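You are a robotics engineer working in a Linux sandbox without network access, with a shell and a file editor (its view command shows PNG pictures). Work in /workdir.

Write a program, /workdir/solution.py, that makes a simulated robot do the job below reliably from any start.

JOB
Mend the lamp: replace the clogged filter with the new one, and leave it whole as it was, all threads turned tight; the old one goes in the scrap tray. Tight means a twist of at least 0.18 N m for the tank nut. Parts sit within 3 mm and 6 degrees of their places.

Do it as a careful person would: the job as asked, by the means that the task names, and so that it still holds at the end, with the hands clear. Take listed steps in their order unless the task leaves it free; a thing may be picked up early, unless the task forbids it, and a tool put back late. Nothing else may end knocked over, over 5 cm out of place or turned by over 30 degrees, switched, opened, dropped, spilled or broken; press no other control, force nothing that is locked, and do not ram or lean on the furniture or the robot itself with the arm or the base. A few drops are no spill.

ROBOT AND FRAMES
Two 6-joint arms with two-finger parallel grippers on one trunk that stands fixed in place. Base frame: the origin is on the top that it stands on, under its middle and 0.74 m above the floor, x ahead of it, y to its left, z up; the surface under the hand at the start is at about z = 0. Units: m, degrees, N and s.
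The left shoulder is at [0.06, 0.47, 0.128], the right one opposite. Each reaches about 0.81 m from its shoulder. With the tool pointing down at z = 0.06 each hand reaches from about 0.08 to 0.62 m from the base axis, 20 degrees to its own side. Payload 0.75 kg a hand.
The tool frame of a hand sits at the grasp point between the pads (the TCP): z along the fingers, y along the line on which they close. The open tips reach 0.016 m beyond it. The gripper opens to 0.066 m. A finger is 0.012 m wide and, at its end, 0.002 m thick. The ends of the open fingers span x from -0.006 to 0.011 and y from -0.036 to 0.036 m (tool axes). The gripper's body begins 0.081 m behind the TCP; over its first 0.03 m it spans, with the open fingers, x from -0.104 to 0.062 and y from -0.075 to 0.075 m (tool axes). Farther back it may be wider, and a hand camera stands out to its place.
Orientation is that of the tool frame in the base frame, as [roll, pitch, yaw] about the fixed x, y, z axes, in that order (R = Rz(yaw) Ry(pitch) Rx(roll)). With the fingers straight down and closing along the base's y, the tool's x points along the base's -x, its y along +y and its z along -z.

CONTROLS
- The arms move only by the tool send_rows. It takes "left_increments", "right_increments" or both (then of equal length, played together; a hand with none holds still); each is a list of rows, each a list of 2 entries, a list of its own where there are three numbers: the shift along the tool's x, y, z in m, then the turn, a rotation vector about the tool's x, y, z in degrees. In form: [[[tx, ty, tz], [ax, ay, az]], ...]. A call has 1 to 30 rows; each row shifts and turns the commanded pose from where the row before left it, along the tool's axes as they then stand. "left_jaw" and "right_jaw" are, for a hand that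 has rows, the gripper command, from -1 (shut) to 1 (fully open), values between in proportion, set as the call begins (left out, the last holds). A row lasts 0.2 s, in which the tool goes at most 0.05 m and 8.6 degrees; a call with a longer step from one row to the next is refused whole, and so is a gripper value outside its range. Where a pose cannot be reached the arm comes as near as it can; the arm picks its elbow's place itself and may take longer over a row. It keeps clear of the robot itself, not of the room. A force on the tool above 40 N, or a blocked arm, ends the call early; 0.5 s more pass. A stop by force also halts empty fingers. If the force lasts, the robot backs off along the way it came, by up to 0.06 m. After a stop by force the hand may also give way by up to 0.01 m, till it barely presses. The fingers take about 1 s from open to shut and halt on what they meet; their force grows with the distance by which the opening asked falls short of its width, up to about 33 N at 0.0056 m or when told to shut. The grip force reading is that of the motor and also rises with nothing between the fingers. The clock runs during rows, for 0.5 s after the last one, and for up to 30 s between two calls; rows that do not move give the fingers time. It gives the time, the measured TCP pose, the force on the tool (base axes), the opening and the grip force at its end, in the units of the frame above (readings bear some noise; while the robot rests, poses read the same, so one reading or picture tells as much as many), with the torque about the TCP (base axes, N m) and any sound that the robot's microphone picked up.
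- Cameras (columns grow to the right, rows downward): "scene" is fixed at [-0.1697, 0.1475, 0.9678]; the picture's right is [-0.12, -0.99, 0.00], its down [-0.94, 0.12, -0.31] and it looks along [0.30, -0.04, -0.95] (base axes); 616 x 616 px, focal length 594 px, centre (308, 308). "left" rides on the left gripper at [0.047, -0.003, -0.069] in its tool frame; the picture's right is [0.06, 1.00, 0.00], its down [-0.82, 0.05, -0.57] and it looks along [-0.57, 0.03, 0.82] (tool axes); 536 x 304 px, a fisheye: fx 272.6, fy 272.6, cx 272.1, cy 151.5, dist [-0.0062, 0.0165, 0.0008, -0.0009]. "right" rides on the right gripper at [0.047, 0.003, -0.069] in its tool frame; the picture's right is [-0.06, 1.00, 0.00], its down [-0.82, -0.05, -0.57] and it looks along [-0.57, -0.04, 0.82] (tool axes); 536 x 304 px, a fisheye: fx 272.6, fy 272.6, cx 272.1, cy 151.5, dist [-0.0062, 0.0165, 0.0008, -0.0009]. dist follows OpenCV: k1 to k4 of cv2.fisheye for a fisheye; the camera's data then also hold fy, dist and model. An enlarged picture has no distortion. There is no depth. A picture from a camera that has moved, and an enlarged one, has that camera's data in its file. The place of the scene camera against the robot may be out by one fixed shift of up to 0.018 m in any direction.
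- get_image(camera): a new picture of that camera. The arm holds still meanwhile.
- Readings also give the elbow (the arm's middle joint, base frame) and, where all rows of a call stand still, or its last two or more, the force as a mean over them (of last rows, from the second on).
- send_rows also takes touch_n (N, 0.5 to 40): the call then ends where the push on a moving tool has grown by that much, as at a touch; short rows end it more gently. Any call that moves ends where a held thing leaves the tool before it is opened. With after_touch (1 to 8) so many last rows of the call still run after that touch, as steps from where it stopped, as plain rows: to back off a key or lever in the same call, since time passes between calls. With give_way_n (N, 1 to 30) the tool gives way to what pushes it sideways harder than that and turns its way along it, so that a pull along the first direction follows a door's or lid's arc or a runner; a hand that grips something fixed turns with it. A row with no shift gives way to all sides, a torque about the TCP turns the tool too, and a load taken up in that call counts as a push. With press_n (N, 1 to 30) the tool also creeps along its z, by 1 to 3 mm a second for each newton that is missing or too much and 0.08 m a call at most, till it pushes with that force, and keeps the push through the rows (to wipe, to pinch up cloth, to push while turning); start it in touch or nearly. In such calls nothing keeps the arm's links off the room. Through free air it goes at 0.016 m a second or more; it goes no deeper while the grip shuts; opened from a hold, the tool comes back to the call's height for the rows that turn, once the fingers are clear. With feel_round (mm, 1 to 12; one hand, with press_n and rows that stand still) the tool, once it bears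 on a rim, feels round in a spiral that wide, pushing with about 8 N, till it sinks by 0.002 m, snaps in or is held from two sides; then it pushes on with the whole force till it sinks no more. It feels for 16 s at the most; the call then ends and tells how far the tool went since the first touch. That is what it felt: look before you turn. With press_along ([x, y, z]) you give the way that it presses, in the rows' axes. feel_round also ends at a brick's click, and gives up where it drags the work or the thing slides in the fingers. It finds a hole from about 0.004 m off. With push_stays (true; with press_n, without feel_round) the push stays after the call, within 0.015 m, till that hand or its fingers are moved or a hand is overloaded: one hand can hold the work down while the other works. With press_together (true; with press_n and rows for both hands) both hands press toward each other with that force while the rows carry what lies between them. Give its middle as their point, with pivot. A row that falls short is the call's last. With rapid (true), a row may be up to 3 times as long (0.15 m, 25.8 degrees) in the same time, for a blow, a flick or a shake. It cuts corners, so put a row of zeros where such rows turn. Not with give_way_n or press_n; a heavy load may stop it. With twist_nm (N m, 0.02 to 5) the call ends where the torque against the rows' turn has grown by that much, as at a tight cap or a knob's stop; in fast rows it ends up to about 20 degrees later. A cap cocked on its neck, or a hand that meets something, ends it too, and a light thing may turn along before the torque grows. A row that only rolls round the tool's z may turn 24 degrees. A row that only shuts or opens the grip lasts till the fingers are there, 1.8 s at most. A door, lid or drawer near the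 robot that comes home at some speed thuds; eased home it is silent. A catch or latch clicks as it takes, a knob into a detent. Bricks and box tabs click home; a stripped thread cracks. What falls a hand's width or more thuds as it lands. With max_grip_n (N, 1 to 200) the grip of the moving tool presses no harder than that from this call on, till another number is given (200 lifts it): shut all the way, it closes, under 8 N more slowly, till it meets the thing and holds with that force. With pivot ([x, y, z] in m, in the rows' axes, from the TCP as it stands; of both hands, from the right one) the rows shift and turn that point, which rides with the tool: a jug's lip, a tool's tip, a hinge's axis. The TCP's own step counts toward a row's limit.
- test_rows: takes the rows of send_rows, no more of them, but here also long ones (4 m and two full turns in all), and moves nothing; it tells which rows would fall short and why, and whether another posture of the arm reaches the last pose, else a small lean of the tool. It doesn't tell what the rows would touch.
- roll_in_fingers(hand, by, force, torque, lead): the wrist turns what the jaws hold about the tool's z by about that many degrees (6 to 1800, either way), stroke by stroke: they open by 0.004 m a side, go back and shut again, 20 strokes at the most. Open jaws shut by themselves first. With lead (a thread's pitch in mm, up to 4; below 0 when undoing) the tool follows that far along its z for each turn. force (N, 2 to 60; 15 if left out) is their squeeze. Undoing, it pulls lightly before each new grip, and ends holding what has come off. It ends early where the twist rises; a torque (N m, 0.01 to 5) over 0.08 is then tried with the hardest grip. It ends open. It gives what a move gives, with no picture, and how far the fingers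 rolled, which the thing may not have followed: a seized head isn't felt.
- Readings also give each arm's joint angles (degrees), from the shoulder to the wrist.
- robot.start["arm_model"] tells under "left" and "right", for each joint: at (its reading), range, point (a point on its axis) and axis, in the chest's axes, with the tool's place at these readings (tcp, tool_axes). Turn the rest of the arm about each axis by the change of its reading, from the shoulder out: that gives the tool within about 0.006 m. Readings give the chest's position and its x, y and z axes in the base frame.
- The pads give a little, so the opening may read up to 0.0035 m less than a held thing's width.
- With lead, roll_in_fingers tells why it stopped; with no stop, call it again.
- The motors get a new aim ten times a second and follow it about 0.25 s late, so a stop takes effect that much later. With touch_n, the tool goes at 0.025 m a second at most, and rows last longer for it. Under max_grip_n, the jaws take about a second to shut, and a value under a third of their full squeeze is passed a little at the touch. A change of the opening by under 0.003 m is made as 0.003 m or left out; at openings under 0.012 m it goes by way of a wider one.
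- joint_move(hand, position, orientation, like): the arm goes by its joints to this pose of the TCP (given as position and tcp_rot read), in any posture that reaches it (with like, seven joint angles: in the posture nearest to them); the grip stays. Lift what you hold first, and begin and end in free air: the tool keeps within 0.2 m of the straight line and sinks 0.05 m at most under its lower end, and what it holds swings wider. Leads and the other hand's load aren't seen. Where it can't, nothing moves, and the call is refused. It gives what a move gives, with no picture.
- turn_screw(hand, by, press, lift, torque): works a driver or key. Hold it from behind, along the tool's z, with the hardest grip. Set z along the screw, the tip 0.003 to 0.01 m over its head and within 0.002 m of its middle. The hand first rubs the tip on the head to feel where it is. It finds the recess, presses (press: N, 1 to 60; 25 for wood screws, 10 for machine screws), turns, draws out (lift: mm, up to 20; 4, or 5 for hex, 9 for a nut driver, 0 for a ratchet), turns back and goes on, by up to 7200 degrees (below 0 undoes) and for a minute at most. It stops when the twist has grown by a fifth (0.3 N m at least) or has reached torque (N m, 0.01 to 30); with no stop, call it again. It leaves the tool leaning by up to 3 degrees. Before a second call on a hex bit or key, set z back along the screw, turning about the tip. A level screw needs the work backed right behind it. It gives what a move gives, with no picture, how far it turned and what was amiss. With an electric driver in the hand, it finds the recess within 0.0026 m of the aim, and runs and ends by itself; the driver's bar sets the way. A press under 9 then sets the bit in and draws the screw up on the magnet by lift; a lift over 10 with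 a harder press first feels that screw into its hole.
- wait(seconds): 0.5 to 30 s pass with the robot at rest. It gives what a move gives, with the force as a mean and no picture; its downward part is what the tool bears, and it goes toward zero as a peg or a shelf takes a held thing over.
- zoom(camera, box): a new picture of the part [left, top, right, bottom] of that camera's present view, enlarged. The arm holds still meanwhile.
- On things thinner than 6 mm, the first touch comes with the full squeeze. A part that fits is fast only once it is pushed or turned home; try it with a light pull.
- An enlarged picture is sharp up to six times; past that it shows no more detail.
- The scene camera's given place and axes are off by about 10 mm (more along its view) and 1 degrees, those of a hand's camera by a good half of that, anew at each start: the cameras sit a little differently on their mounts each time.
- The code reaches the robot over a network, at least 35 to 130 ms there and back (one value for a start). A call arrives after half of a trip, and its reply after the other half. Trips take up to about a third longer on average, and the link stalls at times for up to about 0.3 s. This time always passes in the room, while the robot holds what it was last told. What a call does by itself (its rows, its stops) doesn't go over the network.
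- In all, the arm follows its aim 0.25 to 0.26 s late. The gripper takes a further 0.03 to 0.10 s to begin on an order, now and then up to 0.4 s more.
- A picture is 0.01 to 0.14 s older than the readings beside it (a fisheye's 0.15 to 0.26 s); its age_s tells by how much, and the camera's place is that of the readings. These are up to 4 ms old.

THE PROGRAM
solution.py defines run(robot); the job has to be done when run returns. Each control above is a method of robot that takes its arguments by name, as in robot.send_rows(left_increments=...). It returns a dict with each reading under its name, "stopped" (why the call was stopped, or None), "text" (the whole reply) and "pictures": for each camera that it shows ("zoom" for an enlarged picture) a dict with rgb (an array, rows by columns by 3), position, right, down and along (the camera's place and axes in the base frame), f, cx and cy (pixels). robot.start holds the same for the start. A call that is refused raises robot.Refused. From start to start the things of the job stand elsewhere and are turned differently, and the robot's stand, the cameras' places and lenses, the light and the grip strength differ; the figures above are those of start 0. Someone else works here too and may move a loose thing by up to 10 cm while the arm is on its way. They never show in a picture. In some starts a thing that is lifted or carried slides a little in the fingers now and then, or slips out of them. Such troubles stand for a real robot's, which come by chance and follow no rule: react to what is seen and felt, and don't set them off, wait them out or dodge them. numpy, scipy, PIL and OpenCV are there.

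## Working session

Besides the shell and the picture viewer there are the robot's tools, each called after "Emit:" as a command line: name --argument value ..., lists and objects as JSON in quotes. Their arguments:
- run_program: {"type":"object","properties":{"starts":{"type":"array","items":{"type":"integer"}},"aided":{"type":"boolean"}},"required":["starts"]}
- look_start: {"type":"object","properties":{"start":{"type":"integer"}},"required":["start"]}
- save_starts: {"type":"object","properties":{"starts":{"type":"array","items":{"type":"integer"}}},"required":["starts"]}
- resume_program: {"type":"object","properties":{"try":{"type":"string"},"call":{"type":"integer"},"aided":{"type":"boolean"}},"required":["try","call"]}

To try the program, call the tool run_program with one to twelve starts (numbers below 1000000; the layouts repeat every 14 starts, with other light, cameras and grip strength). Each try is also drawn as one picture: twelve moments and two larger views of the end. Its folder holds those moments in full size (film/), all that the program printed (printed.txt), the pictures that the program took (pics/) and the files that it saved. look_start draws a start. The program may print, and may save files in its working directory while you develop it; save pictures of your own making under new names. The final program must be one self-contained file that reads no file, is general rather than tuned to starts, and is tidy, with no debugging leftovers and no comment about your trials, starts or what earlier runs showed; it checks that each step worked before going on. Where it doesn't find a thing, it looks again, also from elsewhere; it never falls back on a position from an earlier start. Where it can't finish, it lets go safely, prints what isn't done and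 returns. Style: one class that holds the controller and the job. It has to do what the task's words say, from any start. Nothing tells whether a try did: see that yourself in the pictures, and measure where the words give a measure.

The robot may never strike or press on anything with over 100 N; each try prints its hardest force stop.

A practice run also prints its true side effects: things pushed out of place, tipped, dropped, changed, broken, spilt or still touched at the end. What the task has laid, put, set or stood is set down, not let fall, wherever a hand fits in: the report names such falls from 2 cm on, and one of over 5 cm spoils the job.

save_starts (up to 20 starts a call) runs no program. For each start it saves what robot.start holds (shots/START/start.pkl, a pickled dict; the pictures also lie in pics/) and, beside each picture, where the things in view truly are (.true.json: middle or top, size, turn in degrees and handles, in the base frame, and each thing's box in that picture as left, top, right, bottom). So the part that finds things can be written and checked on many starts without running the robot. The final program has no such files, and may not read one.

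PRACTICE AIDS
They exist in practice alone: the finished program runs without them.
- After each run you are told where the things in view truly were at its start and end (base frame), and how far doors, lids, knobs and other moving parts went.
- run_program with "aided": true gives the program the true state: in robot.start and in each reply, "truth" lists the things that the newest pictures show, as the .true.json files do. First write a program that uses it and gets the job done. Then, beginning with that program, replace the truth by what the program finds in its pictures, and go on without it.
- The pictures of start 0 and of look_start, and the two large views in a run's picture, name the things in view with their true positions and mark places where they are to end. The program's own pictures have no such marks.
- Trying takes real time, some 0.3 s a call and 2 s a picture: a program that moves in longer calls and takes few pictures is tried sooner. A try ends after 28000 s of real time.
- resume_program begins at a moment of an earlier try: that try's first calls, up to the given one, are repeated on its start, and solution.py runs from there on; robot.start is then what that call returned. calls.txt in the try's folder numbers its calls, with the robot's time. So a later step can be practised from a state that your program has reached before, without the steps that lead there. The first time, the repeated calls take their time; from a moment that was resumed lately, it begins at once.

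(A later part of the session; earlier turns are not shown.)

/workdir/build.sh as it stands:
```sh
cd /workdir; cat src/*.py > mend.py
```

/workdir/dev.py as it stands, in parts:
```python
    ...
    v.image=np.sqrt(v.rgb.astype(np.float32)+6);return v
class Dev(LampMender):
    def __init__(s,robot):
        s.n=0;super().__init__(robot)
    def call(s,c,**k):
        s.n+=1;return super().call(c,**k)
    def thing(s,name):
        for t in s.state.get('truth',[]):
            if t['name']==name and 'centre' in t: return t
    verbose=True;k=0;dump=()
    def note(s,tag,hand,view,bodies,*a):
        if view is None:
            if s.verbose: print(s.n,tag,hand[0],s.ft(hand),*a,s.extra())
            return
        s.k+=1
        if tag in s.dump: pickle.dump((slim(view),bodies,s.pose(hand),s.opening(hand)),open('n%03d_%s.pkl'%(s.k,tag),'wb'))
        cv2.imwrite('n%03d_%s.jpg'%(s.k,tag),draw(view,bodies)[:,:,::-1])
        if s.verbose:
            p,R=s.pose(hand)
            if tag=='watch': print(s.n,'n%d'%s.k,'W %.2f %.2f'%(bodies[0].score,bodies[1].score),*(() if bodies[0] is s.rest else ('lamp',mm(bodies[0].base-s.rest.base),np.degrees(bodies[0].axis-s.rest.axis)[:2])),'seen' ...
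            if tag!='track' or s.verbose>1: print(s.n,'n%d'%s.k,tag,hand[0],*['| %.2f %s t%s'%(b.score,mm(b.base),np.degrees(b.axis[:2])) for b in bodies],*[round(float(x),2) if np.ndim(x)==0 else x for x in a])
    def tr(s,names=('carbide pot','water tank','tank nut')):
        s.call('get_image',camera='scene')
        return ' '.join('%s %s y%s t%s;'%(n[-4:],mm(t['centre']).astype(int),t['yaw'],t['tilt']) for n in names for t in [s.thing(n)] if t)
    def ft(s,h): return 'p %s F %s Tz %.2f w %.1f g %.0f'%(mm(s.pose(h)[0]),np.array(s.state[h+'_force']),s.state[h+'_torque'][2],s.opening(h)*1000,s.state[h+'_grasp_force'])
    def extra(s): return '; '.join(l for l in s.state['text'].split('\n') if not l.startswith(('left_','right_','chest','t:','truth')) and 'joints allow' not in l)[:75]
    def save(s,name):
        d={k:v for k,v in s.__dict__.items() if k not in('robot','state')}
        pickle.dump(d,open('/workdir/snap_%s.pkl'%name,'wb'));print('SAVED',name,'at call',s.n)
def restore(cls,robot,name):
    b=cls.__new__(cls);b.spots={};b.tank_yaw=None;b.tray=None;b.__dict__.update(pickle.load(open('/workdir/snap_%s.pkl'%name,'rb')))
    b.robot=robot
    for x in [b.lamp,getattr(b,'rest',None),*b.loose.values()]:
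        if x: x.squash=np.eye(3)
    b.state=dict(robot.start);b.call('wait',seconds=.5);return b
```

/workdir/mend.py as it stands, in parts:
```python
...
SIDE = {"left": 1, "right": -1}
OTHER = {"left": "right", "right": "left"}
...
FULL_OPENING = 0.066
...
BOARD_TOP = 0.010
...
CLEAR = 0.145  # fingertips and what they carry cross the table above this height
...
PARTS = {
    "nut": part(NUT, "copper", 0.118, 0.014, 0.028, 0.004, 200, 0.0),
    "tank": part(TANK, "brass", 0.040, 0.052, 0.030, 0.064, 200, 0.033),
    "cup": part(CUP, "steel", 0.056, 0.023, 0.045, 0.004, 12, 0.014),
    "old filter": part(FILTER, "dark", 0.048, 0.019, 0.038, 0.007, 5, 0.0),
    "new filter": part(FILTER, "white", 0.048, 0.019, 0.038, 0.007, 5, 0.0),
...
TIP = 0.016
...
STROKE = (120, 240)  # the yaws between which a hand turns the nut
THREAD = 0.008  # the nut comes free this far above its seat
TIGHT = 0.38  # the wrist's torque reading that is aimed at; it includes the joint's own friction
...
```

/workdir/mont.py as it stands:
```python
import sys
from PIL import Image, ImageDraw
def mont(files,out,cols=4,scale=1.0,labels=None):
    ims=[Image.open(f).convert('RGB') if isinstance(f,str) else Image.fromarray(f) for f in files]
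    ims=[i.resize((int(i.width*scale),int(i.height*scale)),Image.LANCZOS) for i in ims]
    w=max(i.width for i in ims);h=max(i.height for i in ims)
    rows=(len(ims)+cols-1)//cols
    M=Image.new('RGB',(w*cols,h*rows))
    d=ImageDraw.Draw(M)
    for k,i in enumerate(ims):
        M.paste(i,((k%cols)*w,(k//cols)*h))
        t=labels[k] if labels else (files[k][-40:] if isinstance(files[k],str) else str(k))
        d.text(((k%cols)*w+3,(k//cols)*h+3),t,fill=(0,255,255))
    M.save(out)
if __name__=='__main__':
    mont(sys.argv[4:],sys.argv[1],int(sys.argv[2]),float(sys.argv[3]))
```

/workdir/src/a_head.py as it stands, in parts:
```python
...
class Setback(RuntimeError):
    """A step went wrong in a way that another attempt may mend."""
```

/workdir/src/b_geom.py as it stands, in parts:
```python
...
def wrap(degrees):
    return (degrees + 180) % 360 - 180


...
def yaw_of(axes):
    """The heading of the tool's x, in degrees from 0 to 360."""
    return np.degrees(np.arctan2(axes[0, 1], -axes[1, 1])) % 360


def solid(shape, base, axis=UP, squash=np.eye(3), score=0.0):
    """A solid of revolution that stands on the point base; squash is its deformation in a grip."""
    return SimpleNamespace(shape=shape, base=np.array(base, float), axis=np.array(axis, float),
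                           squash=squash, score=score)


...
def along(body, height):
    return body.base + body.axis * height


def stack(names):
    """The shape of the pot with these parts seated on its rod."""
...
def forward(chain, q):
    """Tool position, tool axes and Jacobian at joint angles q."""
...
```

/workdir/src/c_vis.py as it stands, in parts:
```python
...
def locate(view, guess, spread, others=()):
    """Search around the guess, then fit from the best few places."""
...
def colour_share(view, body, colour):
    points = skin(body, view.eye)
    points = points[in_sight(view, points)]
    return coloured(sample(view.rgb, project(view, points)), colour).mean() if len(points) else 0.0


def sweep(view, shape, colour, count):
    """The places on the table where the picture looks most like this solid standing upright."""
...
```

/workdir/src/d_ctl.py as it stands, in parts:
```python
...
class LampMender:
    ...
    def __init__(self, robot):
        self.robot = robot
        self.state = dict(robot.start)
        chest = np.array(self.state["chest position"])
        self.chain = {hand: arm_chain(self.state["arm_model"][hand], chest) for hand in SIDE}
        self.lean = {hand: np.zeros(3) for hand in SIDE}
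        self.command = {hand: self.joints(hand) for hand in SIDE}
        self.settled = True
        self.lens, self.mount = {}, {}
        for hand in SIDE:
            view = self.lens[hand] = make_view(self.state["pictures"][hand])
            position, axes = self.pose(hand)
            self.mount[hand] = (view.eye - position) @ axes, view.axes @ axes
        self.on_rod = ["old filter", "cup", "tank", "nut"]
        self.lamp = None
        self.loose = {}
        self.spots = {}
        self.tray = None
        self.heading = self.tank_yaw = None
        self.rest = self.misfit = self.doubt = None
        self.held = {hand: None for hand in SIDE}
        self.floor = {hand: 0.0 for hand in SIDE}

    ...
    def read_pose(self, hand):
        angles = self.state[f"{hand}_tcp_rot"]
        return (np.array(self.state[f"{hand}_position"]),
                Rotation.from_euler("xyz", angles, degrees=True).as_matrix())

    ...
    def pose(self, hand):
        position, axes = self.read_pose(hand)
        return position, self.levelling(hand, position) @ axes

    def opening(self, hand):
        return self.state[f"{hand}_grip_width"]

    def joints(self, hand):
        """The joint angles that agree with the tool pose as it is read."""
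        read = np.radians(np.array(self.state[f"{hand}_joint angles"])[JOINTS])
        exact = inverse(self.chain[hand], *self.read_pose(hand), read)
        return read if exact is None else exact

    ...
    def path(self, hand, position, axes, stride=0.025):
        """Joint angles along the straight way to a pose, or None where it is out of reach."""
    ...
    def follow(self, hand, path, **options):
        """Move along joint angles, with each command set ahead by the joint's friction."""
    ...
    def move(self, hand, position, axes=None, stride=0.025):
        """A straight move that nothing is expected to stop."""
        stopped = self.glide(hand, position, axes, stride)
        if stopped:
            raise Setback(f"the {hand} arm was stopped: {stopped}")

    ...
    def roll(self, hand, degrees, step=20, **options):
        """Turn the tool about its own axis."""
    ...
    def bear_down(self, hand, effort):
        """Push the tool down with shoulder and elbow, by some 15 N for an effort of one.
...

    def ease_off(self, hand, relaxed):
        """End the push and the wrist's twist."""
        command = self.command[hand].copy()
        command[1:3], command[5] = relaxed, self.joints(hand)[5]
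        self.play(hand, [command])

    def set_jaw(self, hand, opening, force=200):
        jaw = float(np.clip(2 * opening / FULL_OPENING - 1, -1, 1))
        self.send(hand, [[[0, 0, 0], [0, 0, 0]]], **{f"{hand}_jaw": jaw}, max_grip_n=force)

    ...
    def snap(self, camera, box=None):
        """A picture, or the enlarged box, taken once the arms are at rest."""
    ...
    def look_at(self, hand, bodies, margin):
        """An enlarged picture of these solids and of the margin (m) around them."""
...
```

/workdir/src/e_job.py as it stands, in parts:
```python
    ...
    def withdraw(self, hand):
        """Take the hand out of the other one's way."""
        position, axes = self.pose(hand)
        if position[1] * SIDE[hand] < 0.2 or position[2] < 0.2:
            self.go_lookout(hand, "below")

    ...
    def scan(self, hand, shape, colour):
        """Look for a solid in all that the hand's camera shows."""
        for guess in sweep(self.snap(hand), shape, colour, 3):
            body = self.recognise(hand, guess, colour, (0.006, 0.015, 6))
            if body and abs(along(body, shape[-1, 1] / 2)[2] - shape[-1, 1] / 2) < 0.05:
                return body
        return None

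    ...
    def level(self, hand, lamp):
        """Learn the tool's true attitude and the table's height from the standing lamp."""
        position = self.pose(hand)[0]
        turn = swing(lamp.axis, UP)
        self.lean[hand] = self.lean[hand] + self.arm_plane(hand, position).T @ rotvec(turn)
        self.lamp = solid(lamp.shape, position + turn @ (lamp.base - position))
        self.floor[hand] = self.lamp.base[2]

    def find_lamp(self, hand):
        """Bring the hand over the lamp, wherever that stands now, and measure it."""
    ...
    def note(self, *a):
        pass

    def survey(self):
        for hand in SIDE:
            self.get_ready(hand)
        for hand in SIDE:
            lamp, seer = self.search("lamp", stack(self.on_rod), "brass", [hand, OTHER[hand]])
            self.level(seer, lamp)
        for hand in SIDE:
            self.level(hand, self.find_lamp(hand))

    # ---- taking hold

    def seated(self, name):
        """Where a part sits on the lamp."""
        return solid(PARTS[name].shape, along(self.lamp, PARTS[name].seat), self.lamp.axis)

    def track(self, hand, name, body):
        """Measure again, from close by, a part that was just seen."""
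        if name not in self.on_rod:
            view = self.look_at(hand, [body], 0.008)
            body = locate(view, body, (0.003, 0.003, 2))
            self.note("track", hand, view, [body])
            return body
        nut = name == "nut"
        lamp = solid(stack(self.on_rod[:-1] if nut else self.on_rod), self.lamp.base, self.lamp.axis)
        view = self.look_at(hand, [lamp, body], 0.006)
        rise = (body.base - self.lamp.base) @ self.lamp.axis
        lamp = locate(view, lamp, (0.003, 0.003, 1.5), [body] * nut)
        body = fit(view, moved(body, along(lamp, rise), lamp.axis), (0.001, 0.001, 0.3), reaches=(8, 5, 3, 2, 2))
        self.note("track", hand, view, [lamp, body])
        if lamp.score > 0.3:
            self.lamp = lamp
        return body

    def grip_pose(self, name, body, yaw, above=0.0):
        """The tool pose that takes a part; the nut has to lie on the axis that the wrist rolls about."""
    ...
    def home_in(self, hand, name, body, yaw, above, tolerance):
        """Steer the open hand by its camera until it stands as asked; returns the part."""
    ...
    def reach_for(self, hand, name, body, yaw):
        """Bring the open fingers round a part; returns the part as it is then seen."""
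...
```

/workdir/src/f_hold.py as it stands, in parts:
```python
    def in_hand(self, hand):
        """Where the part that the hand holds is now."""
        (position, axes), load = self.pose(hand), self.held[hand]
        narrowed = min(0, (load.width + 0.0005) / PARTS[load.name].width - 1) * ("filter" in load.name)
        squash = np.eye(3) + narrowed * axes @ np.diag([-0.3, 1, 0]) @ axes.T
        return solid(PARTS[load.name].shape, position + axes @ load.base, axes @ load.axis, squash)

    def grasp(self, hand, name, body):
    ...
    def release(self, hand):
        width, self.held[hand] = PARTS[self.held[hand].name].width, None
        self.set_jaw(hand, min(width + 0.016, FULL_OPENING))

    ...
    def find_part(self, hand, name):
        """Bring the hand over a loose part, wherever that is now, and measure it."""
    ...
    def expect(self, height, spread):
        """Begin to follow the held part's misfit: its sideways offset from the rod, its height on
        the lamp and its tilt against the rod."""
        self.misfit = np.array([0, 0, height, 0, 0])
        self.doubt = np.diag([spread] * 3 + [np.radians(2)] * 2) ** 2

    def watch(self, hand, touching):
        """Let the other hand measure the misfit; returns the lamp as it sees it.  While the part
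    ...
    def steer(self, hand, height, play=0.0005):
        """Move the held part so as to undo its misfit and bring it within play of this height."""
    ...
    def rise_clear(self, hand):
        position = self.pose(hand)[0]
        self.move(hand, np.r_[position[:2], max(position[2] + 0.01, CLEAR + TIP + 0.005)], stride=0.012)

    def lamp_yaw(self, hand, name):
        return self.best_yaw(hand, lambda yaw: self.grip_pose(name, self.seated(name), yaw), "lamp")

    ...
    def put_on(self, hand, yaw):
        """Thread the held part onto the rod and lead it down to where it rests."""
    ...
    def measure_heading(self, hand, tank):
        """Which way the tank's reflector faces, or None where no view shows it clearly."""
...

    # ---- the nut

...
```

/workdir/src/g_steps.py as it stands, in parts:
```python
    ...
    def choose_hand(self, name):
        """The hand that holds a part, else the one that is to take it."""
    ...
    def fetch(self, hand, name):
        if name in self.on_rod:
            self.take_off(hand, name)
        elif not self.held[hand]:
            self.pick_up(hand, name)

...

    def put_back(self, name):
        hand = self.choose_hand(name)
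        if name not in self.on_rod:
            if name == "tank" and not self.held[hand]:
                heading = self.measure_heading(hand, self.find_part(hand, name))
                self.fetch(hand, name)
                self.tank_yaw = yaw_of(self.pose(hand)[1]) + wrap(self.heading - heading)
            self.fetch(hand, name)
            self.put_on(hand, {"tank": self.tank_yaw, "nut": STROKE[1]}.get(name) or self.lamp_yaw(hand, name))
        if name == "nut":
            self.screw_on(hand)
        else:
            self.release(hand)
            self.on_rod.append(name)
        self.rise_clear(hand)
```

Emit:
resume_program --try "028_start0" --call 537 --aided true

```text
start 0: the program crashed; ended at 1169 s after 648 calls; force stops 0; side effects: none; picture: runs/029_start0/film.png
truly, at the start (base frame, m): carbide pot middle [0.166, -0.025, 0.064], turned -160.0 degrees; filter middle [0.009, 0.206, 0.021], turned -47.0 degrees; water tank middle [0.164, -0.02, 0.079], turned -160.0 degrees; tank nut middle [0.166, -0.025, 0.125], turned -160.0 degrees; scrap tray top [0.317, 0.166, 0.004], turned -103.0 degrees; carbide lamp leaflet middle [0.424, -0.16, 0.133], turned -83.0 degrees; scrap tray middle [0.317, 0.166, 0.011], turned -103.0 degrees; carbide lamp parts board middle [0.134, -0.235, 0.005], turned -99.0 degrees; carbide lamp parts board middle [0.076, 0.23, 0.005], turned -83.0 degrees
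truly, at the end (base frame, m): carbide pot middle [0.166, -0.036, 0.064], turned -67.0 degrees; filter middle [0.165, -0.036, 0.059], turned -29.0 degrees; filter cup middle [0.166, -0.036, 0.064], turned -141.0 degrees; water tank middle [0.161, -0.038, 0.079], turned -67.0 degrees; tank nut middle [0.166, -0.036, 0.125], turned 29.0 degrees; clogged filter middle [0.312, 0.162, 0.015], turned -83.0 degrees; scrap tray top [0.317, 0.166, 0.004], turned -103.0 degrees; carbide lamp parts board middle [0.076, 0.23, 0.005], turned -83.0 degrees; scrap tray middle [0.317, 0.166, 0.011], turned -103.0 degrees; carbide lamp parts board middle [0.134, -0.235, 0.005], turned -99.0 degrees; carbide lamp leaflet middle [0.424, -0.16, 0.133], turned -83.0 degrees
 26.2 g 33 
1127 tighten r p [161.2 -28.4 138.4] F [0.9 4.2 1.9] Tz 0.29 w 26.2 g 33 
1128 tighten r p [161.2 -28.3 138.4] F [1.8 4.5 3.5] Tz 0.33 w 26.2 g 33 
1129 tighten r p [161.2 -28.2 138.3] F [1.7 5.5 3.4] Tz 0.34 w 26.2 g 34 
1130 tighten r p [161.5 -28.3 138.3] F [-0.7 -2.5  1.6] Tz 0.27 w 26.2 g 33 
1131 tighten r p [161.6 -28.5 138.3] F [-0.1 -3.9  0. ] Tz 0.27 w 26.2 g 33 
1132 tighten r p [161.6 -28.7 138.3] F [-0.6 -5.  -0.5] Tz 0.20 w 26.2 g 33 
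1133 tighten r p [161.2 -28.9 138.2] F [-1.1 -3.7  0.5] Tz 0.21 w 26.2 g 33 
1134 tighten r p [161.1 -29.7 138.2] F [ -1.1 -12.7  -0.9] Tz 0.12 w 26.2 g 33 
1154 stroke r p [161.8 -30.3 138.3] F [-0.2 -3.1  0.2] Tz -0.05 w 27.0 g 33 117.10765255919421 stopped in row 2 (right hand): the torque grew by the amount asked; the com
1155 tighten r p [161.5 -30.4 138. ] F [ 1.2 -1.4 -0.7] Tz 0.16 w 26.7 g 33 
1156 tighten r p [161.4 -30.4 138. ] F [-1.9 -5.2  0.1] Tz 0.12 w 26.5 g 33 
1157 tighten r p [161.3 -30.3 138. ] F [-1.7 -3.4  0.6] Tz 0.10 w 26.5 g 33 
1158 tighten r p [161.4 -30.4 138. ] F [ 0.9 -3.8  0.3] Tz 0.10 w 26.2 g 33 
1159 tighten r p [161.5 -30.4 137.9] F [1.  3.1 0. ] Tz 0.21 w 26.2 g 33 
1160 tighten r p [161.7 -30.4 137.9] F [-0.3 -5.4 -0.7] Tz 0.21 w 26.2 g 32 
1161 tighten r p [161.5 -30.4 137.9] F [-1.1 -3.4  1. ] Tz 0.23 w 26.2 g 34 
1162 tighten r p [161.6 -30.4 137.8] F [0.6 2.6 0.8] Tz 0.23 w 26.2 g 33 
1163 tighten r p [161.6 -30.3 137.8] F [0.4 3.8 0.7] Tz 0.30 w 26.2 g 33 
1164 tighten r p [161.7 -30.5 137.8] F [-1.4 -5.   1.3] Tz 0.24 w 26.2 g 33 
1165 tighten r p [161.8 -30.8 137.7] F [-1.1 -6.4 -0.1] Tz 0.20 w 26.2 g 32 
1166 tighten r p [161.6 -30.3 137.7] F [1.2 6.7 4.8] Tz 0.31 w 26.2 g 33 
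1167 tighten r p [161.6 -30.2 137.7] F [0.3 2.2 0.9] Tz 0.28 w 26.2 g 33 
1168 tighten r p [161.8 -30.2 137.6] F [ 1.1  4.  -0.1] Tz 0.21 w 26.2 g 33 
Traceback (most recent call last):
  File "solution.py", line 7, in run
    b.put_back(name);print(b.tr(['carbide pot',tn]));b.save(name[-3:]+'_on')
    ~~~~~~~~~~^^^^^^
  File "/workdir/mend.py", line 1361, in put_back
    self.screw_on(hand)
    ~~~~~~~~~~~~~^^^^^^
  File "/workdir/mend.py", line 1304, in screw_on
    raise Setback("the nut does not run down its thread")
mend.Setback: the nut does not run down its thread
```

```bash
cd /workdir && d=runs/029_start0; sed -e 's/ stopped in row/ STOP/; s/(right hand): the torque grew by the amount asked.*//' $d/printed.txt | awk '/tighten/{c++; if(c>18) exit} {print}' | cut -c1-135 | sed 's/  */ /g' | grep -v recognise
```

```text
562 n124 hold l | 0.47 [ 14.6 212.9 34.1] t[ 1.7 -0.2] [0.1 0.4 0.7]
570 n126 hold l | 0.54 [167.3 -23.7 145.7] t[ 1.1 -1.5] [-0.4 -0.1 1. ]
571 n127 W 0.62 0.55 seen [ -0.5 -0.2 146.7] [-1.4 0.3] [ -0.5 -0.1 146.7] [-1.3 0.5] Fz -6
574 n128 W 0.66 0.54 seen [ 1.2 -2.5 142.7] [-0.8 0.9] [ 1.1 -2.5 142.7] [-0.6 1.1] Fz 5
577 n129 W 0.66 0.57 seen [ -0.7 0.3 141.7] [-0. 0.5] [ -0.9 -0.2 141.7] [-0.1 0.6] Fz -2
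578 n130 W 0.66 0.57 seen [ -0.6 0.3 141.6] [0.1 0.8] [ -0.8 -0. 141.7] [-0. 0.6] Fz -2
581 n131 W 0.67 0.58 seen [ 1.5 0.7 135. ] [-0.2 0.7] [ 1.1 0.3 135. ] [-0.2 0.6] Fz 6
584 n132 W 0.67 0.56 seen [ 0.5 0.1 133.2] [0.1 0.5] [ 0.3 -0.2 133.2] [0. 0.5] Fz 5
590 n134 W 0.70 0.61 seen [ 1.1 -0.3 132.9] [0.6 0.6] [ 1. 0.9 132.9] [0.4 0.8] Fz 5
593 n135 W 0.69 0.62 seen [ 0.6 -1.3 134.8] [-0. 0.8] [ 0.5 -1. 134.8] [-0.1 1.1] Fz 0
596 n136 W 0.70 0.60 seen [ -0.2 0.3 134.8] [0.1 0.4] [ -0.2 0.6 134.8] [0.1 0.7] Fz 0
599 n137 W 0.69 0.60 seen [ -0.1 -1.2 134.8] [0. 0.9] [ -0.1 -0.9 134.8] [-0. 1.] Fz 0
602 n138 W 0.69 0.59 seen [ 0.6 -0.8 134.8] [-0.1 0.8] [ 0.6 -0.5 134.8] [-0.2 1. ] Fz 2
605 n139 W 0.69 0.58 seen [ 0.1 0.1 134.8] [-0. 0.5] [ 0. 0.5 134.8] [-0. 0.8] Fz -1
608 n140 W 0.70 0.48 lamp [-0. 0.1 -0.1] [0. 0.1] seen [ -0.1 -0. 120.7] [0.2 1.8] [ -0.1 0.5 120.6] [0.2 0.2] Fz 6
611 n141 W 0.70 0.57 lamp [ 0. 0.1 -0.2] [-0. 0.1] seen [ -0.2 -0.8 105. ] [-0.3 -0.4] [ -0.2 0.3 104.7] [-0.3 -0.2] Fz 4
614 n142 W 0.69 0.56 lamp [ 0. 0.1 -0.2] [-0. 0.1] seen [-0. -2. 87.1] [ 0.2 -0.5] [-0. -0.5 86.7] [ 0.2 -0.3] Fz 5
617 n143 W 0.68 0.55 lamp [ 0. 0.1 -0.2] [-0. 0.2] seen [-0.2 -1. 69.8] [-0.4 -0.6] [-0.2 -0. 69.5] [-0.3 -0.2] Fz 5
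620 n144 W 0.70 0.55 lamp [ 0. 0.1 -0.2] [-0. 0.2] seen [ 0. 0.7 49.9] [-0.4 0.2] [ 0. -0.4 50.3] [-0.2 -0.1] Fz 6
623 n145 W 0.72 0.54 lamp [-0.1 -0.2 -0. ] [-0. 0.2] seen [ 0.4 1.6 47.6] [-1.1 0.7] [ 0.4 0.5 48. ] [-0.8 0.4] Fz 9
 pot [164 -28 64] y-158.0 t0; lter [164 -28 59] y-120.0 t0;
SAVED ter_on at call 626
654 n153 hold r | 0.92 [ 54.4 -212.2 33.8] t[0.8 0. ] [-0.4 0.3 0.9]
662 n155 hold r | 0.73 [167.2 -23.8 144.6] t[0.2 0.2] [-0. 0.5 0.1]
663 n156 W 0.68 0.72 seen [ 5.6 -1.4 145.6] [-0. 0.2] [ 5.5 -1.5 145.6] [-0.1 0.1] Fz -6
666 n157 W 0.72 0.72 seen [ -0.4 1.3 143.1] [-0.1 0.1] [ -0.2 1.7 143.1] [-0.2 -0. ] Fz 4
667 n158 W 0.70 0.72 seen [ -0.1 1.9 143.1] [-0.2 -0.1] [ -0.2 1.7 143.1] [-0.2 -0.1] Fz 4
670 n159 W 0.74 0.66 seen [ 0.1 0.5 116.9] [0.1 0. ] [ -0.1 0. 116.8] [0.2 0.2] Fz 4
676 n161 W 0.72 0.71 seen [ 0.2 -0.2 116.9] [0.1 0.2] [ 0.1 0.4 116.9] [0.1 0.1] Fz 4
679 n162 W 0.72 0.63 lamp [-0. -0.1 -0.2] [-0. -0.] seen [ 0.7 -0.1 106.7] [-0.3 0.1] [ 0.6 0.4 106.8] [-0.2 -0. ] Fz 5
682 n163 W 0.72 0.57 lamp [ 0. 0.1 -0. ] [-0. -0.] seen [ 0.6 0. 91.2] [-0.3 -0.1] [ 0.6 0.3 91.3] [-0.3 -0. ] Fz 5
685 n164 W 0.73 0.63 lamp [0.1 0.1 0.1] [0. 0.] seen [-0.2 0.5 72.8] [0.2 0. ] [-0.3 0.7 72.8] [ 0.2 -0.1] Fz 4
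688 n165 W 0.72 0.73 lamp [0. 0.3 0.2] [0. 0.] seen [ 0.6 -0.5 55.8] [-0. -0.2] [ 0.5 -0.3 55.9] [-0.1 -0.2] Fz 10
 pot [164 -28 64] y-158.0 t0; cup [165 -28 64] y129.0 t0;
SAVED cup_on at call 691
699 n167 heading r | 0.62 [ 151.9 -204.8 10.8] t[ 0.3 -0.1] | 0.00 [ 137.4 -172. 42. ] t[-23.3 52.3] 114.0 0.26
716 n172 hold r | 0.51 [ 151.4 -206.2 33.5] t[ 1. -0.3] [0.5 0.1 2. ]
724 n174 hold r | 0.72 [168.2 -24. 146. ] t[-0.1 0.4] [-0. 1.4 0.3]
725 n175 W 0.59 0.59 seen [ 7.4 -1.8 146.1] [-0.7 0.1] [ 7.3 -2. 146.1] [-0.7 0.2] Fz -11
728 n176 W 0.63 0.61 seen [ -0.4 3.6 143. ] [ 0.1 -0.3] [ -0.4 3.6 143. ] [-0. -0.4] Fz 5
731 n177 W 0.65 0.60 seen [ 0.2 -1. 141.6] [-0.1 0.6] [ 0.7 0.1 141.7] [-0.2 0.3] Fz -3
732 n178 W 0.64 0.61 seen [ 0.2 -1.1 141.6] [-0.1 0.6] [ 0.6 -0.2 141.7] [-0.2 0.4] Fz -3
735 n179 W 0.67 0.53 seen [ -1.2 -3.6 100.8] [0. 0.8] [ -0.8 -2.8 101. ] [-0. 0.4] Fz 0
738 n180 W 0.66 0.54 seen [ 0.2 -1.5 100.7] [-0.2 0.3] [ 0.5 -0.9 100.9] [-0.3 0. ] Fz 1
744 n182 W 0.64 0.45 seen [ -1.2 -1.3 100.6] [ 0.2 -0. ] [ -0.8 -3.4 100.2] [-0. 0.4] Fz 0
747 n183 W 0.64 0.44 seen [ 0.9 2.5 100.6] [-0.2 -0.7] [ 1. 0.6 100.2] [-0.2 -0.4] Fz 1
750 n184 W 0.65 0.46 seen [ -0.3 1. 100.1] [ 0.2 -0.5] [-0. -0.5 99.7] [ 0.1 -0.2] Fz -2
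756 n186 W 0.68 0.55 seen [ 0.9 1.1 100.3] [-0.4 -0.1] [ 0. -0.6 99.8] [-0.1 0.1] Fz -2
759 n187 W 0.69 0.54 seen [ 0.1 1.3 100.3] [-0.2 -0.2] [-0.7 -0.5 99.8] [-0. -0.] Fz -2
762 n188 W 0.69 0.55 seen [ 1.1 2.9 100.4] [-0.3 -0.5] [ 0.1 0.9 99.8] [-0.2 -0.2] Fz 0
765 n189 W 0.70 0.55 seen [ 2. 1.4 100.5] [-0.4 -0.1] [ 1.1 -0.6 100. ] [-0.3 0. ] Fz -6
768 n190 W 0.70 0.55 seen [ 1.2 2.7 100.4] [-0.3 -0.5] [ 0.2 1. 99.9] [-0.2 -0.3] Fz 0
771 n191 W 0.70 0.53 seen [ 1.8 2.4 100.6] [-0.4 -0.5] [ 0.9 0.5 100.1] [-0.3 -0.3] Fz 2
774 n192 W 0.67 0.51 lamp [0.1 0.1 0.1] [-0. 0.] seen [ 1.1 2. 90.8] [-0.1 -0.2] [ 0.4 0.5 90.4] [-0. -0.1] Fz 5
777 n193 W 0.68 0.53 lamp [ 0.1 0.1 -0.1] [-0.1 -0.1] seen [ 0.6 1.6 76. ] [0.2 0. ] [-0. 0.3 75.5] [0.1 0. ] Fz 4
780 n194 W 0.68 0.53 lamp [ 0.1 -0. -0. ] [-0.1 0.1] seen [ 1.2 1.4 58.2] [0. 0.2] [ 0.4 -0.1 57.6] [-0.1 0.1] Fz 4
783 n195 W 0.60 0.56 lamp [0.2 0.1 0.2] [0. 0.3] seen [ 1. 1.6 40.5] [-0.2 -0. ] [ 0.5 0.6 40. ] [-0.2 -0.1] Fz 4
 pot [164 -28 64] y-158.0 t0; tank [163 -23 79] y-157.0 t0;
SAVED ank_on at call 786
802 n199 hold r | 0.67 [ 78.3 -283.2 33.9] t[1. 0.1] [ 0.2 -0.3 1.2]
810 n201 hold r | 0.71 [169.3 -24.1 146.2] t[-0.2 0.1] [ 0.4 1. -0.2]
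811 n202 W 0.58 0.72 seen [ 6.1 -4.6 146.4] [-0.8 -0.2] [ 6.1 -4.4 146.4] [-0.7 0. ] Fz -6
814 n203 W 0.58 0.63 seen [ -0.8 0. 139.6] [-0.6 -1.6] [ -0.7 0.1 139.6] [-0.1 -0.4] Fz -2
815 n204 W 0.58 0.63 seen [ -0.8 0.1 139.6] [-0.6 -1.8] [ -0.7 0.1 139.6] [-0.2 -0.8] Fz -2
818 n205 W 0.59 0.58 seen [ 0.6 2. 136.8] [-1. -2.] [ 0.6 2. 136.8] [-0.7 -1.4] Fz 4
821 n206 W 0.58 0.52 seen [ 0.2 1.1 134.6] [-0.3 -3.3] [ 0.2 1.2 134.6] [-0.1 -1.9] Fz 3
824 n207 W 0.59 0.50 seen [ -0.5 -1.6 131.6] [-0.2 -0.9] [ -0.5 -1.5 131.6] [0.2 0. ] Fz -5
827 n208 W 0.58 0.53 seen [ 0.1 -0.7 131.5] [-0.6 -1.2] [ 0.2 -0.6 131.6] [-0.2 -0.3] Fz -2
833 n210 W 0.51 0.54 seen [ 1.6 -0.6 132.2] [-0.1 1.5] [ 1.2 1.2 132.1] [0.1 0.1] Fz -2
836 n211 W 0.51 0.56 seen [ -0.6 -0.4 132.8] [0.7 2. ] [ -0.6 0. 132.8] [0.7 0.7] Fz -2
839 n212 W 0.52 0.58 seen [ 0.5 -0.3 132.7] [0.1 1.8] [ 0.4 0. 132.8] [0.4 0.8] Fz -2
842 n213 W 0.48 0.57 lamp [3.2 0.9 0.9] [-1. -0.4] seen [ -2.6 -0.9 125.3] [-1.5 -1.1] [ -2.4 0. 125.4] [-1. -0.6] Fz 3
845 stroke r p [164.4 -21.7 144.7] F [ 0.5 -1. 7.8] Tz 0.06 w 26.5 g 33 
856 stroke r p [165.2 -23.2 144.6] F [ 0.7 4.5 11.2] Tz 0.02 w 26.2 g 33 124.4324957162214 
864 stroke r p [164.8 -23. 144.4] F [ 0. -1.3 5.5] Tz 0.03 w 26.2 g 33 123.99686155065915 
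875 stroke r p [165.3 -23.6 144.3] F [ 3.4 11.5 16.7] Tz 0.04 w 26.2 g 33 123.61184279430948 
886 stroke r p [164.6 -22.8 141.8] F [ 3.2 6.1 14.6] Tz 0.01 w 26.2 g 33 123.1662928103104 
900 stroke r p [165.5 -23.6 143.4] F [-3. -4.6 5.2] Tz 0.06 w 26.2 g 33 122.73915030958439 
914 stroke r p [164.9 -23.1 143.4] F [-1.9 -7.7 3. ] Tz 0.05 w 26.2 g 33 122.32603194476047 
922 stroke r p [164.6 -23. 143. ] F [ 2.2 4.8 10.5] Tz 0.05 w 26.2 g 33 121.90155494122725 
930 stroke r p [164.7 -23.1 142.7] F [-0.8 -4.6 6.8] Tz 0.03 w 26.2 g 33 121.47561699118833 
938 stroke r p [164.8 -23.1 142.1] F [0.7 2.8 9.4] Tz 0.07 w 26.2 g 33 120.96324586561678 
964 stroke r p [162.7 -24.6 139.5] F [ 3.3 11.2 12.2] Tz 0.01 w 26.2 g 33 120.448827001597 
975 stroke r p [163.8 -24.9 139.3] F [ 1.6 7.4 10. ] Tz 0.03 w 26.2 g 33 120.15468974435143 
983 stroke r p [163.6 -25. 138.6] F [ 2.8 12.4 18.5] Tz 0.02 w 26.2 g 33 119.60415926349968 
991 stroke r p [163.8 -25.2 138.6] F [ 2.6 16. 19.6] Tz 0.00 w 26.2 g 33 119.08225817692808 
1002 stroke r p [164. -26.2 139.2] F [ 1.9 3.3 12.5] Tz 0.08 w 26.2 g 32 118.96628814594604 
1016 stroke r p [162.8 -26.2 138. ] F [ 1.5 6.7 13.4] Tz 0.07 w 26.2 g 33 118.5721574911213 
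1024 stroke r p [162.7 -26.4 137. ] F [3.1 7. 9.4] Tz 0.05 w 26.2 g 32 117.9342508573255 
1035 stroke r p [162.8 -26.9 137.3] F [-1.4 -3.8 7.6] Tz 0.11 w 26.2 g 33 117.66325308097642 
1046 stroke r p [162.7 -27.1 138.7] F [1.5 8.5 4.9] Tz -0.34 w 26.2 g 33 117.2321456817674 STOP 5 
1047 tighten r p [162.9 -27.1 138.7] F [2.1 4.5 0.9] Tz 0.27 w 26.2 g 33 
1048 tighten r p [163.1 -27.3 138.5] F [2.5 6.4 3.6] Tz 0.33 w 26.2 g 33 
1049 tighten r p [164.2 -27.5 138.4] F [-0.1 -3.6 0.5] Tz 0.14 w 26.2 g 34 
1050 tighten r p [164.1 -27.5 138.4] F [ 2.5 2.9 -0.2] Tz 0.28 w 26.2 g 33 
1051 tighten r p [163.7 -27.6 138.3] F [1.5 3.5 1. ] Tz 0.29 w 26.2 g 33 
1052 tighten r p [163.5 -27.4 138.7] F [ 0.2 -3.1 -0.9] Tz 0.17 w 26.2 g 33 
1053 tighten r p [163.4 -27.4 138.7] F [ 0.6 -2.3 -0.1] Tz 0.17 w 26.2 g 33 
1054 tighten r p [163.1 -27.5 138.7] F [-0.5 -3.8 -0.7] Tz 0.21 w 26.2 g 33 
1055 tighten r p [163.2 -27.7 138.7] F [-0.9 -2.6 -0.3] Tz 0.21 w 26.2 g 33 
1056 tighten r p [163. -27.8 138.6] F [-0.2 -3.5 -0.2] Tz 0.22 w 26.2 g 33 
1057 tighten r p [163. -28.1 138.4] F [-0.1 -3. 0.8] Tz 0.21 w 26.2 g 33 
1058 tighten r p [162.5 -28. 138.4] F [ 1.2 -0.9 0.4] Tz 0.27 w 26.2 g 33 
1059 tighten r p [162.3 -27.8 138.2] F [0.4 0.3 0. ] Tz 0.22 w 26.2 g 33 
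1060 tighten r p [161.9 -27.8 138.2] F [-0.6 0.2 0.2] Tz 0.21 w 26.2 g 33 
1086 stroke r p [161.5 -27.3 136.6] F [-1.7 -5.9 -4.3] Tz -0.09 w 26.5 g 32 117.88634759056684 STOP 2 
1087 tighten r p [161.2 -26.8 136.4] F [-0.2 -4.8 -5.1] Tz 0.14 w 26.2 g 33 
1088 tighten r p [161. -26.9 136.4] F [-0.7 -4.9 -3.8] Tz 0.23 w 26.2 g 33 
1089 tighten r p [161.3 -27. 136.4] F [-1.2 -4.4 -4.5] Tz 0.13 w 26.5 g 33 
1090 tighten r p [161.2 -26.5 136.4] F [2.1 6.5 3.3] Tz 0.26 w 26.5 g 33 
```

```bash
cd /workdir && python3 - <<'E'
p='src/d_ctl.py';s=open(p).read()
s=s.replace('''    def ease_off(self''','''    def bear_down_with(self, hand, newtons):
        """Push the tool down until the force reads this much; returns as bear_down does."""
        relaxed = self.bear_down(hand, 0.4)
        for _ in range(6):
            missing = newtons - self.state[f"{hand}_force"][2]
            if missing < 2:
                break
            down = -np.sign(forward(self.chain[hand], self.joints(hand))[2][2, 1:3])
            command = self.command[hand].copy()
            command[1:3] += min(missing / 22, 0.45) * np.radians([0.9, 1.3]) * down
            self.play(hand, [command])
        return relaxed

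    def twist(self, hand):
        """The torque with which the wrist turns clockwise."""
        return -np.array(self.state[f"{hand}_torque"]) @ self.read_pose(hand)[1][:, 2]

    def ease_off(self''')
s=s.replace('''        self.lamp = None
''','''        self.heights = {name: piece.seat for name, piece in PARTS.items()}
        self.lamp = None
''')
open(p,'w').write(s)

p='src/e_job.py';s=open(p).read()
s=s.replace("along(self.lamp, PARTS[name].seat)","along(self.lamp, self.heights[name])")
s=s.replace('''        if lamp.score > 0.3:
            self.lamp = lamp
''','''        if lamp.score > 0.3:
            self.lamp = lamp
            if nut and body.score > 0.3:
                self.heights[name] = (body.base - lamp.base) @ lamp.axis
''')
s=s.replace('''        for guess in sweep(self.snap(hand), shape, colour, 3):
''','''        others = [body.base for body in self.loose.values() if body.shape is not shape]
        for guess in sweep(self.snap(hand), shape, colour, 4):
            if any(np.linalg.norm((guess.base - base)[:2]) < 0.025 for base in others):
                continue
''')
s=s.replace('''            self.level(hand, self.find_lamp(hand))
''','''            self.level(hand, self.find_lamp(hand))
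        self.find_part("left", "new filter")
''')
open(p,'w').write(s)

p='src/f_hold.py';s=open(p).read()
s=s[:s.index('    # ---- the nut')]
s+='''    def sits_on_lamp(self, watcher, name):
        """Whether the watching hand sees this part at rest on the lamp."""
        piece, rest = PARTS[name], self.rest
        lamp = solid(stack([other for other in self.on_rod if other != name]), rest.base, rest.axis)
        travel = THREAD * (name == "nut")
        body = solid(piece.shape, along(rest, piece.seat + travel / 2), rest.axis)
        view = self.look_at(watcher, [lamp, body], 0.012)
        body = locate(view, body, (0.003 + travel / 4, 0.002, 1.5))
        lamp = locate(view, lamp, (0.003, 0.002, 1.5), [body])
        height = (body.base - lamp.base) @ lamp.axis
        self.note("sits", watcher, view, [lamp, body], height * 1000, colour_share(view, body, piece.colour))
        sits = (min(body.score, lamp.score) > 0.3 and colour_share(view, body, piece.colour) > 0.25
                and -0.002 < height - piece.seat < 0.002 + travel)
        if sits and name == "nut":
            self.heights[name] = height
        return sits

    # ---- the nut

    def stroke(self, hand, nut, degrees, effort, **options):
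        """Grip the nut, hold the lamp down by it and turn; returns why the turn stopped."""
        self.grasp(hand, "nut", nut)
        relaxed = self.bear_down(hand, effort)
        stopped = self.roll(hand, degrees, **options)
        self.note("stroke", hand, None, [], self.heights["nut"] * 1000)
        self.ease_off(hand, relaxed)
        return stopped

    def regrip(self, hand, nut, yaw):
        """Let go of the nut and stand ready for the next stroke."""
        self.release(hand)
        self.roll(hand, yaw_of(self.pose(hand)[1]) - yaw, 23)
        return self.home_in(hand, "nut", nut, yaw, 0.0, 0.0008)

    def unscrew(self, hand):
        """Undo the nut until it lifts off the tank; ends holding it."""
        nut = self.reach_for(hand, "nut", self.seated("nut"), STROKE[0])
        self.grasp(hand, "nut", nut)
        relaxed = self.bear_down_with(hand, 14)
        self.roll(hand, -30, 5)
        self.ease_off(hand, relaxed)
        for _ in range(32):
            nut = self.regrip(hand, nut, STROKE[0])
            self.stroke(hand, nut, STROKE[0] - STROKE[1], 0.3)
            if self.heights["nut"] > PARTS["nut"].seat + THREAD - 0.0018:
                self.expect(self.heights["nut"], 0.001)
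                self.watch(hand, True)
                height = self.misfit[2]
                self.steer(hand, height + 0.005)
                self.watch(hand, True)
                if self.misfit[2] > height + 0.0015:
                    return
                self.steer(hand, height)
        raise Setback("the nut does not come off")

    def screw_down(self, hand, nut):
        """Run the nut down the thread until it meets the tank; returns it, with the fingers open."""
        heights = []
        while len(heights) < 6 or heights[-6] - heights[-1] > 0.0008:
            low = self.heights["nut"] < PARTS["nut"].seat + 0.0012
            stopped = self.stroke(hand, nut, STROKE[1] - STROKE[0], 0.5 if low else 0.25,
                                  step=6 if low else 12, twist_nm=0.12)
            nut = self.regrip(hand, nut, STROKE[1])
            heights.append(self.heights["nut"])
            if stopped and heights[-1] < PARTS["nut"].seat + 0.001:
                return nut
        raise Setback("the nut does not run down its thread")

    def tighten(self, hand, nut):
        """Hold the lamp down by its nut, and turn that in small steps until it is tight."""
        self.grasp(hand, "nut", nut)
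        relaxed, turned, most = self.bear_down_with(hand, 20), 0, 0
        while most < TIGHT and turned < 100 and self.twist(hand) > most - 0.1:
            step = float(np.clip((TIGHT + 0.02 - self.twist(hand)) / 0.035, 2, 8))
            self.roll(hand, step)
            turned, most = turned + step, max(most, self.twist(hand))
            self.note("tighten", hand, None, [], self.twist(hand), turned)
        self.ease_off(hand, relaxed)
        self.release(hand)
        if most < TIGHT:
            raise Setback("the nut is not tight yet")

'''
open(p,'w').write(s)

p='src/g_steps.py';s=open(p).read()
s=s[:s.index('    def put_back')]
s+='''    def put_back(self, name):
        hand = self.choose_hand(name)
        if name in self.on_rod:
            return
        if name == "tank" and not self.held[hand]:
            heading = self.measure_heading(hand, self.find_part(hand, name))
            self.fetch(hand, name)
            self.tank_yaw = yaw_of(self.pose(hand)[1]) + wrap(self.heading - heading)
        self.fetch(hand, name)
        self.put_on(hand, self.tank_yaw if name == "tank" else self.lamp_yaw(hand, name))
        self.release(hand)
        self.rise_clear(hand)
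        self.on_rod.append(name)
        if not self.sits_on_lamp(OTHER[hand], name):
            raise Setback(f"the {name} is not seen to sit on the lamp")

    def screw_on(self, name):
        hand = self.choose_hand(name)
        if name in self.on_rod:
            self.find_lamp(hand)
            nut = self.reach_for(hand, name, self.seated(name), STROKE[1])
        else:
            self.fetch(hand, name)
            self.put_on(hand, STROKE[1])
            self.on_rod.append(name)
            nut, self.heights[name] = self.in_hand(hand), self.misfit[2]
            self.lamp = solid(stack(self.on_rod), along(nut, -self.misfit[2]))
        self.tighten(hand, self.screw_down(hand, nut))
        self.rise_clear(hand)

    def recover(self):
        """After a setback: free the hands, and find out where a part has gone that left them."""
        for hand in SIDE:
            load = self.held[hand]
            gone = load and self.opening(hand) < load.width - 0.006
            dropped = self.in_hand(hand) if gone and load.name not in self.on_rod else None
            if not load or gone or load.name in self.on_rod:
                self.held[hand] = None
                self.set_jaw(hand, FULL_OPENING)
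            self.rise_clear(hand)
            if dropped and np.linalg.norm((dropped.base - self.lamp.base)[:2]) < 0.02 and self.sits_on_lamp(OTHER[hand], load.name):
                self.on_rod.append(load.name)
            elif dropped:
                self.loose[load.name] = solid(dropped.shape, np.r_[dropped.base[:2], self.floor[hand] + BOARD_TOP / 2])

    def persist(self, step, *arguments):
        for _ in range(4):
            try:
                return step(*arguments)
            except Setback as setback:
                print(f"Setback: {setback}.")
                self.recover()
        raise RuntimeError("a step failed again and again")

    def mend(self):
        steps = [("find the lamp and the new filter", self.survey),
                 ("take the nut off", self.put_aside, "nut"),
                 ("take the tank off", self.put_aside, "tank"),
                 ("take the cup off", self.put_aside, "cup"),
                 ("lay the clogged filter in the scrap tray", self.scrap, "old filter"),
                 ("put the new filter on", self.put_back, "new filter"),
                 ("put the cup back", self.put_back, "cup"),
                 ("put the tank back", self.put_back, "tank"),
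                 ("screw the nut on tight", self.screw_on, "nut")]
        while steps:
            self.persist(*steps[0][1:])
            self.note("done", "left", None, [], steps[0][0])
            steps.pop(0)
        for hand in SIDE:
            self.withdraw(hand)
        print("The lamp is mended.")

'''
open(p,'w').write(s)
p='src/f_hold.py';s=open(p).read()
s=s.replace('''        position = self.pose(hand)[0]
        self.move(hand, np.r_[position[:2], max(position[2] + 0.01, CLEAR + TIP + 0.005)], stride=0.012)
''','''        position, load = self.pose(hand)[0], self.held[hand]
        height = CLEAR + TIP + (PARTS[load.name].tips if load else 0.005)
        if position[2] < height:
            self.move(hand, np.r_[position[:2], height], stride=0.012)
''')
open(p,'w').write(s)
p='dev.py';s=open(p).read()
s=s.replace("b.spots={};","b.spots={};b.heights={n:p.seat for n,p in PARTS.items()};")
s=s.replace("""        if view is None:
""","""        if tag=='done':
            print(s.n,'DONE',*a,s.tr(NAMES) if 'truth' in s.robot.start else '');s.save(a[0][-8:].replace(' ','_')+'_%d'%s.n,False) if s.keep else 0;return
        if view is None:
""").replace("print(s.n,tag,hand[0],s.ft(hand),*a,s.extra())","print(s.n,tag,hand[0],s.ft(hand),*np.round(a,2),s.extra()[:18])")
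s=s.replace("class Dev(","NAMES=('carbide pot','water tank','tank nut','filter cup','filter','clogged filter')\nclass Dev(").replace("dump=()","dump=();keep=True")
s=s.replace("def save(s,name):","def save(s,name,top=True):").replace("open('/workdir/snap_%s.pkl'%name,'wb'));print('SAVED',name,'at call',s.n)","open(('/workdir/' if top else '')+'snap_%s.pkl'%name,'wb'));top and print('SAVED',name,'at call',s.n)")
s=s.replace("open('/workdir/snap_%s.pkl'%name,'rb')","open(name if '/' in name else '/workdir/snap_%s.pkl'%name,'rb')")
s=s.replace("    def thing(s","""    def follow(s,hand,path,**k):
        c0=s.command[hand].copy();s._aim=None
        r=super().follow(hand,path,**k)
        if len(path)==2: s.__dict__.setdefault('nudges',[]).append((hand,path[0],path[1],c0,s._aim,s.joints(hand)))
        return r
    def play(s,hand,commands,**k):
        s._aim=commands[-1].copy();return super().play(hand,commands,**k)
    def thing(s""")
open(p,'w').write(s)
E
sh build.sh
cat > solution.py <<'E'
import sys
sys.path.insert(0,'/workdir')
from dev import *
def run(robot):
    b=restore(Dev,robot,'ank_on');b.verbose=True
    b.screw_on('nut');print(b.tr())
E
```

```text
(no output)
```

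Emit:
resume_program --try "029_start0" --call 786 --aided true

```text
start 0: the program crashed; ended at 793 s after 25 calls; force stops 0; side effects: none; picture: runs/030_start0/film.png
truly, at the start (base frame, m): carbide pot middle [0.166, -0.025, 0.064], turned -160.0 degrees; filter middle [0.009, 0.206, 0.021], turned -47.0 degrees; water tank middle [0.164, -0.02, 0.079], turned -160.0 degrees; tank nut middle [0.166, -0.025, 0.125], turned -160.0 degrees; scrap tray top [0.317, 0.166, 0.004], turned -103.0 degrees; carbide lamp leaflet middle [0.424, -0.16, 0.133], turned -83.0 degrees; scrap tray middle [0.317, 0.166, 0.011], turned -103.0 degrees; carbide lamp parts board middle [0.134, -0.235, 0.005], turned -99.0 degrees; carbide lamp parts board middle [0.076, 0.23, 0.005], turned -83.0 degrees
truly, at the end (base frame, m): carbide pot middle [0.164, -0.028, 0.064], turned -158.0 degrees; water tank middle [0.163, -0.023, 0.079], turned -157.0 degrees; tank nut middle [0.068, -0.289, 0.017], turned -102.0 degrees; clogged filter middle [0.312, 0.162, 0.015], turned -83.0 degrees; scrap tray top [0.317, 0.166, 0.004], turned -103.0 degrees; carbide lamp parts board middle [0.134, -0.235, 0.005], turned -99.0 degrees; scrap tray middle [0.317, 0.166, 0.011], turned -103.0 degrees; carbide lamp parts board middle [0.076, 0.23, 0.005], turned -83.0 degrees; carbide lamp leaflet middle [0.424, -0.16, 0.133], turned -83.0 degrees
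792 n196 recognise r | 0.66 [  80.  -279.6   10.1] t[ 0.2 -0.2] 0.92
806 n200 hold r | 0.69 [  80.1 -284.2   32.6] t[0.8 0.1] [-0.1 -0.6  0.6]
810 n201 recognise l | 0.59 [160.8 -29.6   5.8] t[-0.9  3.1] 0.97
Traceback (most recent call last):
  File "solution.py", line 6, in run
    b.screw_on('nut');print(b.tr())
    ~~~~~~~~~~^^^^^^^
  File "/workdir/mend.py", line 1407, in screw_on
    self.put_on(hand, STROKE[1])
    ~~~~~~~~~~~^^^^^^^^^^^^^^^^^
  File "/workdir/mend.py", line 1240, in put_on
    self.travel(hand, *self.carry_pose(hand, np.r_[self.lamp.base[:2], self.floor[hand] + CLEAR], yaw))
    ~~~~~~~~~~~^^^^^^^^^^^^^^^^^^^^^^^^^^^^^^^^^^^^^^^^^^^^^^^^^^^^^^^^^^^^^^^^^^^^^^^^^^^^^^^^^^^^^^^^
  File "/workdir/mend.py", line 728, in travel
    self.move(hand, np.r_[at[:2], height], turn)
    ~~~~~~~~~^^^^^^^^^^^^^^^^^^^^^^^^^^^^^^^^^^^
  File "/workdir/mend.py", line 695, in move
    stopped = self.glide(hand, position, axes, stride)
  File "/workdir/mend.py", line 691, in glide
    return self.follow(hand, path, **options)
           ~~~~~~~~~~~^^^^^^^^^^^^^^^^^^^^^^^
  File "/workdir/dev.py", line 29, in follow
    r=super().follow(hand,path,**k)
  File "/workdir/mend.py", line 660, in follow
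    stopped = self.play(hand, commands, **options)
  File "/workdir/dev.py", line 33, in play
    s._aim=commands[-1].copy();return super().play(hand,commands,**k)
                                      ~~~~~~~~~~~~^^^^^^^^^^^^^^^^^^^
  File "/workdir/mend.py", line 633, in play
    return self.send(hand, [row for a, b in zip(poses, poses[1:]) for row in rows_between(a, b)], **options)
           ~~~~~~~~~^^^^^^^^^^^^^^^^^^^^^^^^^^^^^^^^^^^^^^^^^^^^^^^^^^^^^^^^^^^^^^^^^^^^^^^^^^^^^^^^^^^^^^^^
  File "/workdir/mend.py", line 624, in send
    raise Setback(f"the {load.name} slipped out of the fingers")
mend.Setback: the nut slipped out of the fingers
```

```bash
cd /workdir && d=runs/030_start0; ls $d $d/film | tr '\n' ' '; tail -8 $d/calls.txt; grep -n -i -m5 "slip\|fell\|drop\|thud" $d/*.txt | cut -c1-250; python3 mont.py m1.png 4 0.6 $d/n199* $d/n200* $(ls $d/film/* | tail -3|head -2)
```

```text
runs/030_start0: calls.txt film film.png n196_recognise.jpg n197_track.jpg n198_track.jpg n199_track.jpg n200_hold.jpg n200_hold.pkl n201_recognise.jpg pics printed.txt solution.py  runs/030_start0/film: 00_530s.png 01_560s.png 02_560s.png 03_590s.png 04_621s.png 05_655s.png 06_655s.png 07_691s.png 08_728s.png 09_763s.png 10_763s.png 11_793s.png 804 783.0 s send_rows
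805 784.1 s wait
806 784.1 s zoom
807 788.8 s send_rows
808 789.6 s send_rows
809 790.7 s wait
810 790.7 s zoom
811 793.0 s send_rows
runs/030_start0/printed.txt:37:    raise Setback(f"the {load.name} slipped out of the fingers")
runs/030_start0/printed.txt:38:mend.Setback: the nut slipped out of the fingersTraceback (most recent call last):
  File "/workdir/mont.py", line 16, in <module>
    mont(sys.argv[4:],sys.argv[1],int(sys.argv[2]),float(sys.argv[3]))
    ~~~~^^^^^^^^^^^^^^^^^^^^^^^^^^^^^^^^^^^^^^^^^^^^^^^^^^^^^^^^^^^^^^
  File "/workdir/mont.py", line 4, in mont
    ims=[Image.open(f).convert('RGB') if isinstance(f,str) else Image.fromarray(f) for f in files]
         ~~~~~~~~~~^^^
    raise UnidentifiedImageError(msg)
PIL.UnidentifiedImageError: cannot identify image file 'runs/030_start0/n200_hold.pkl'
```

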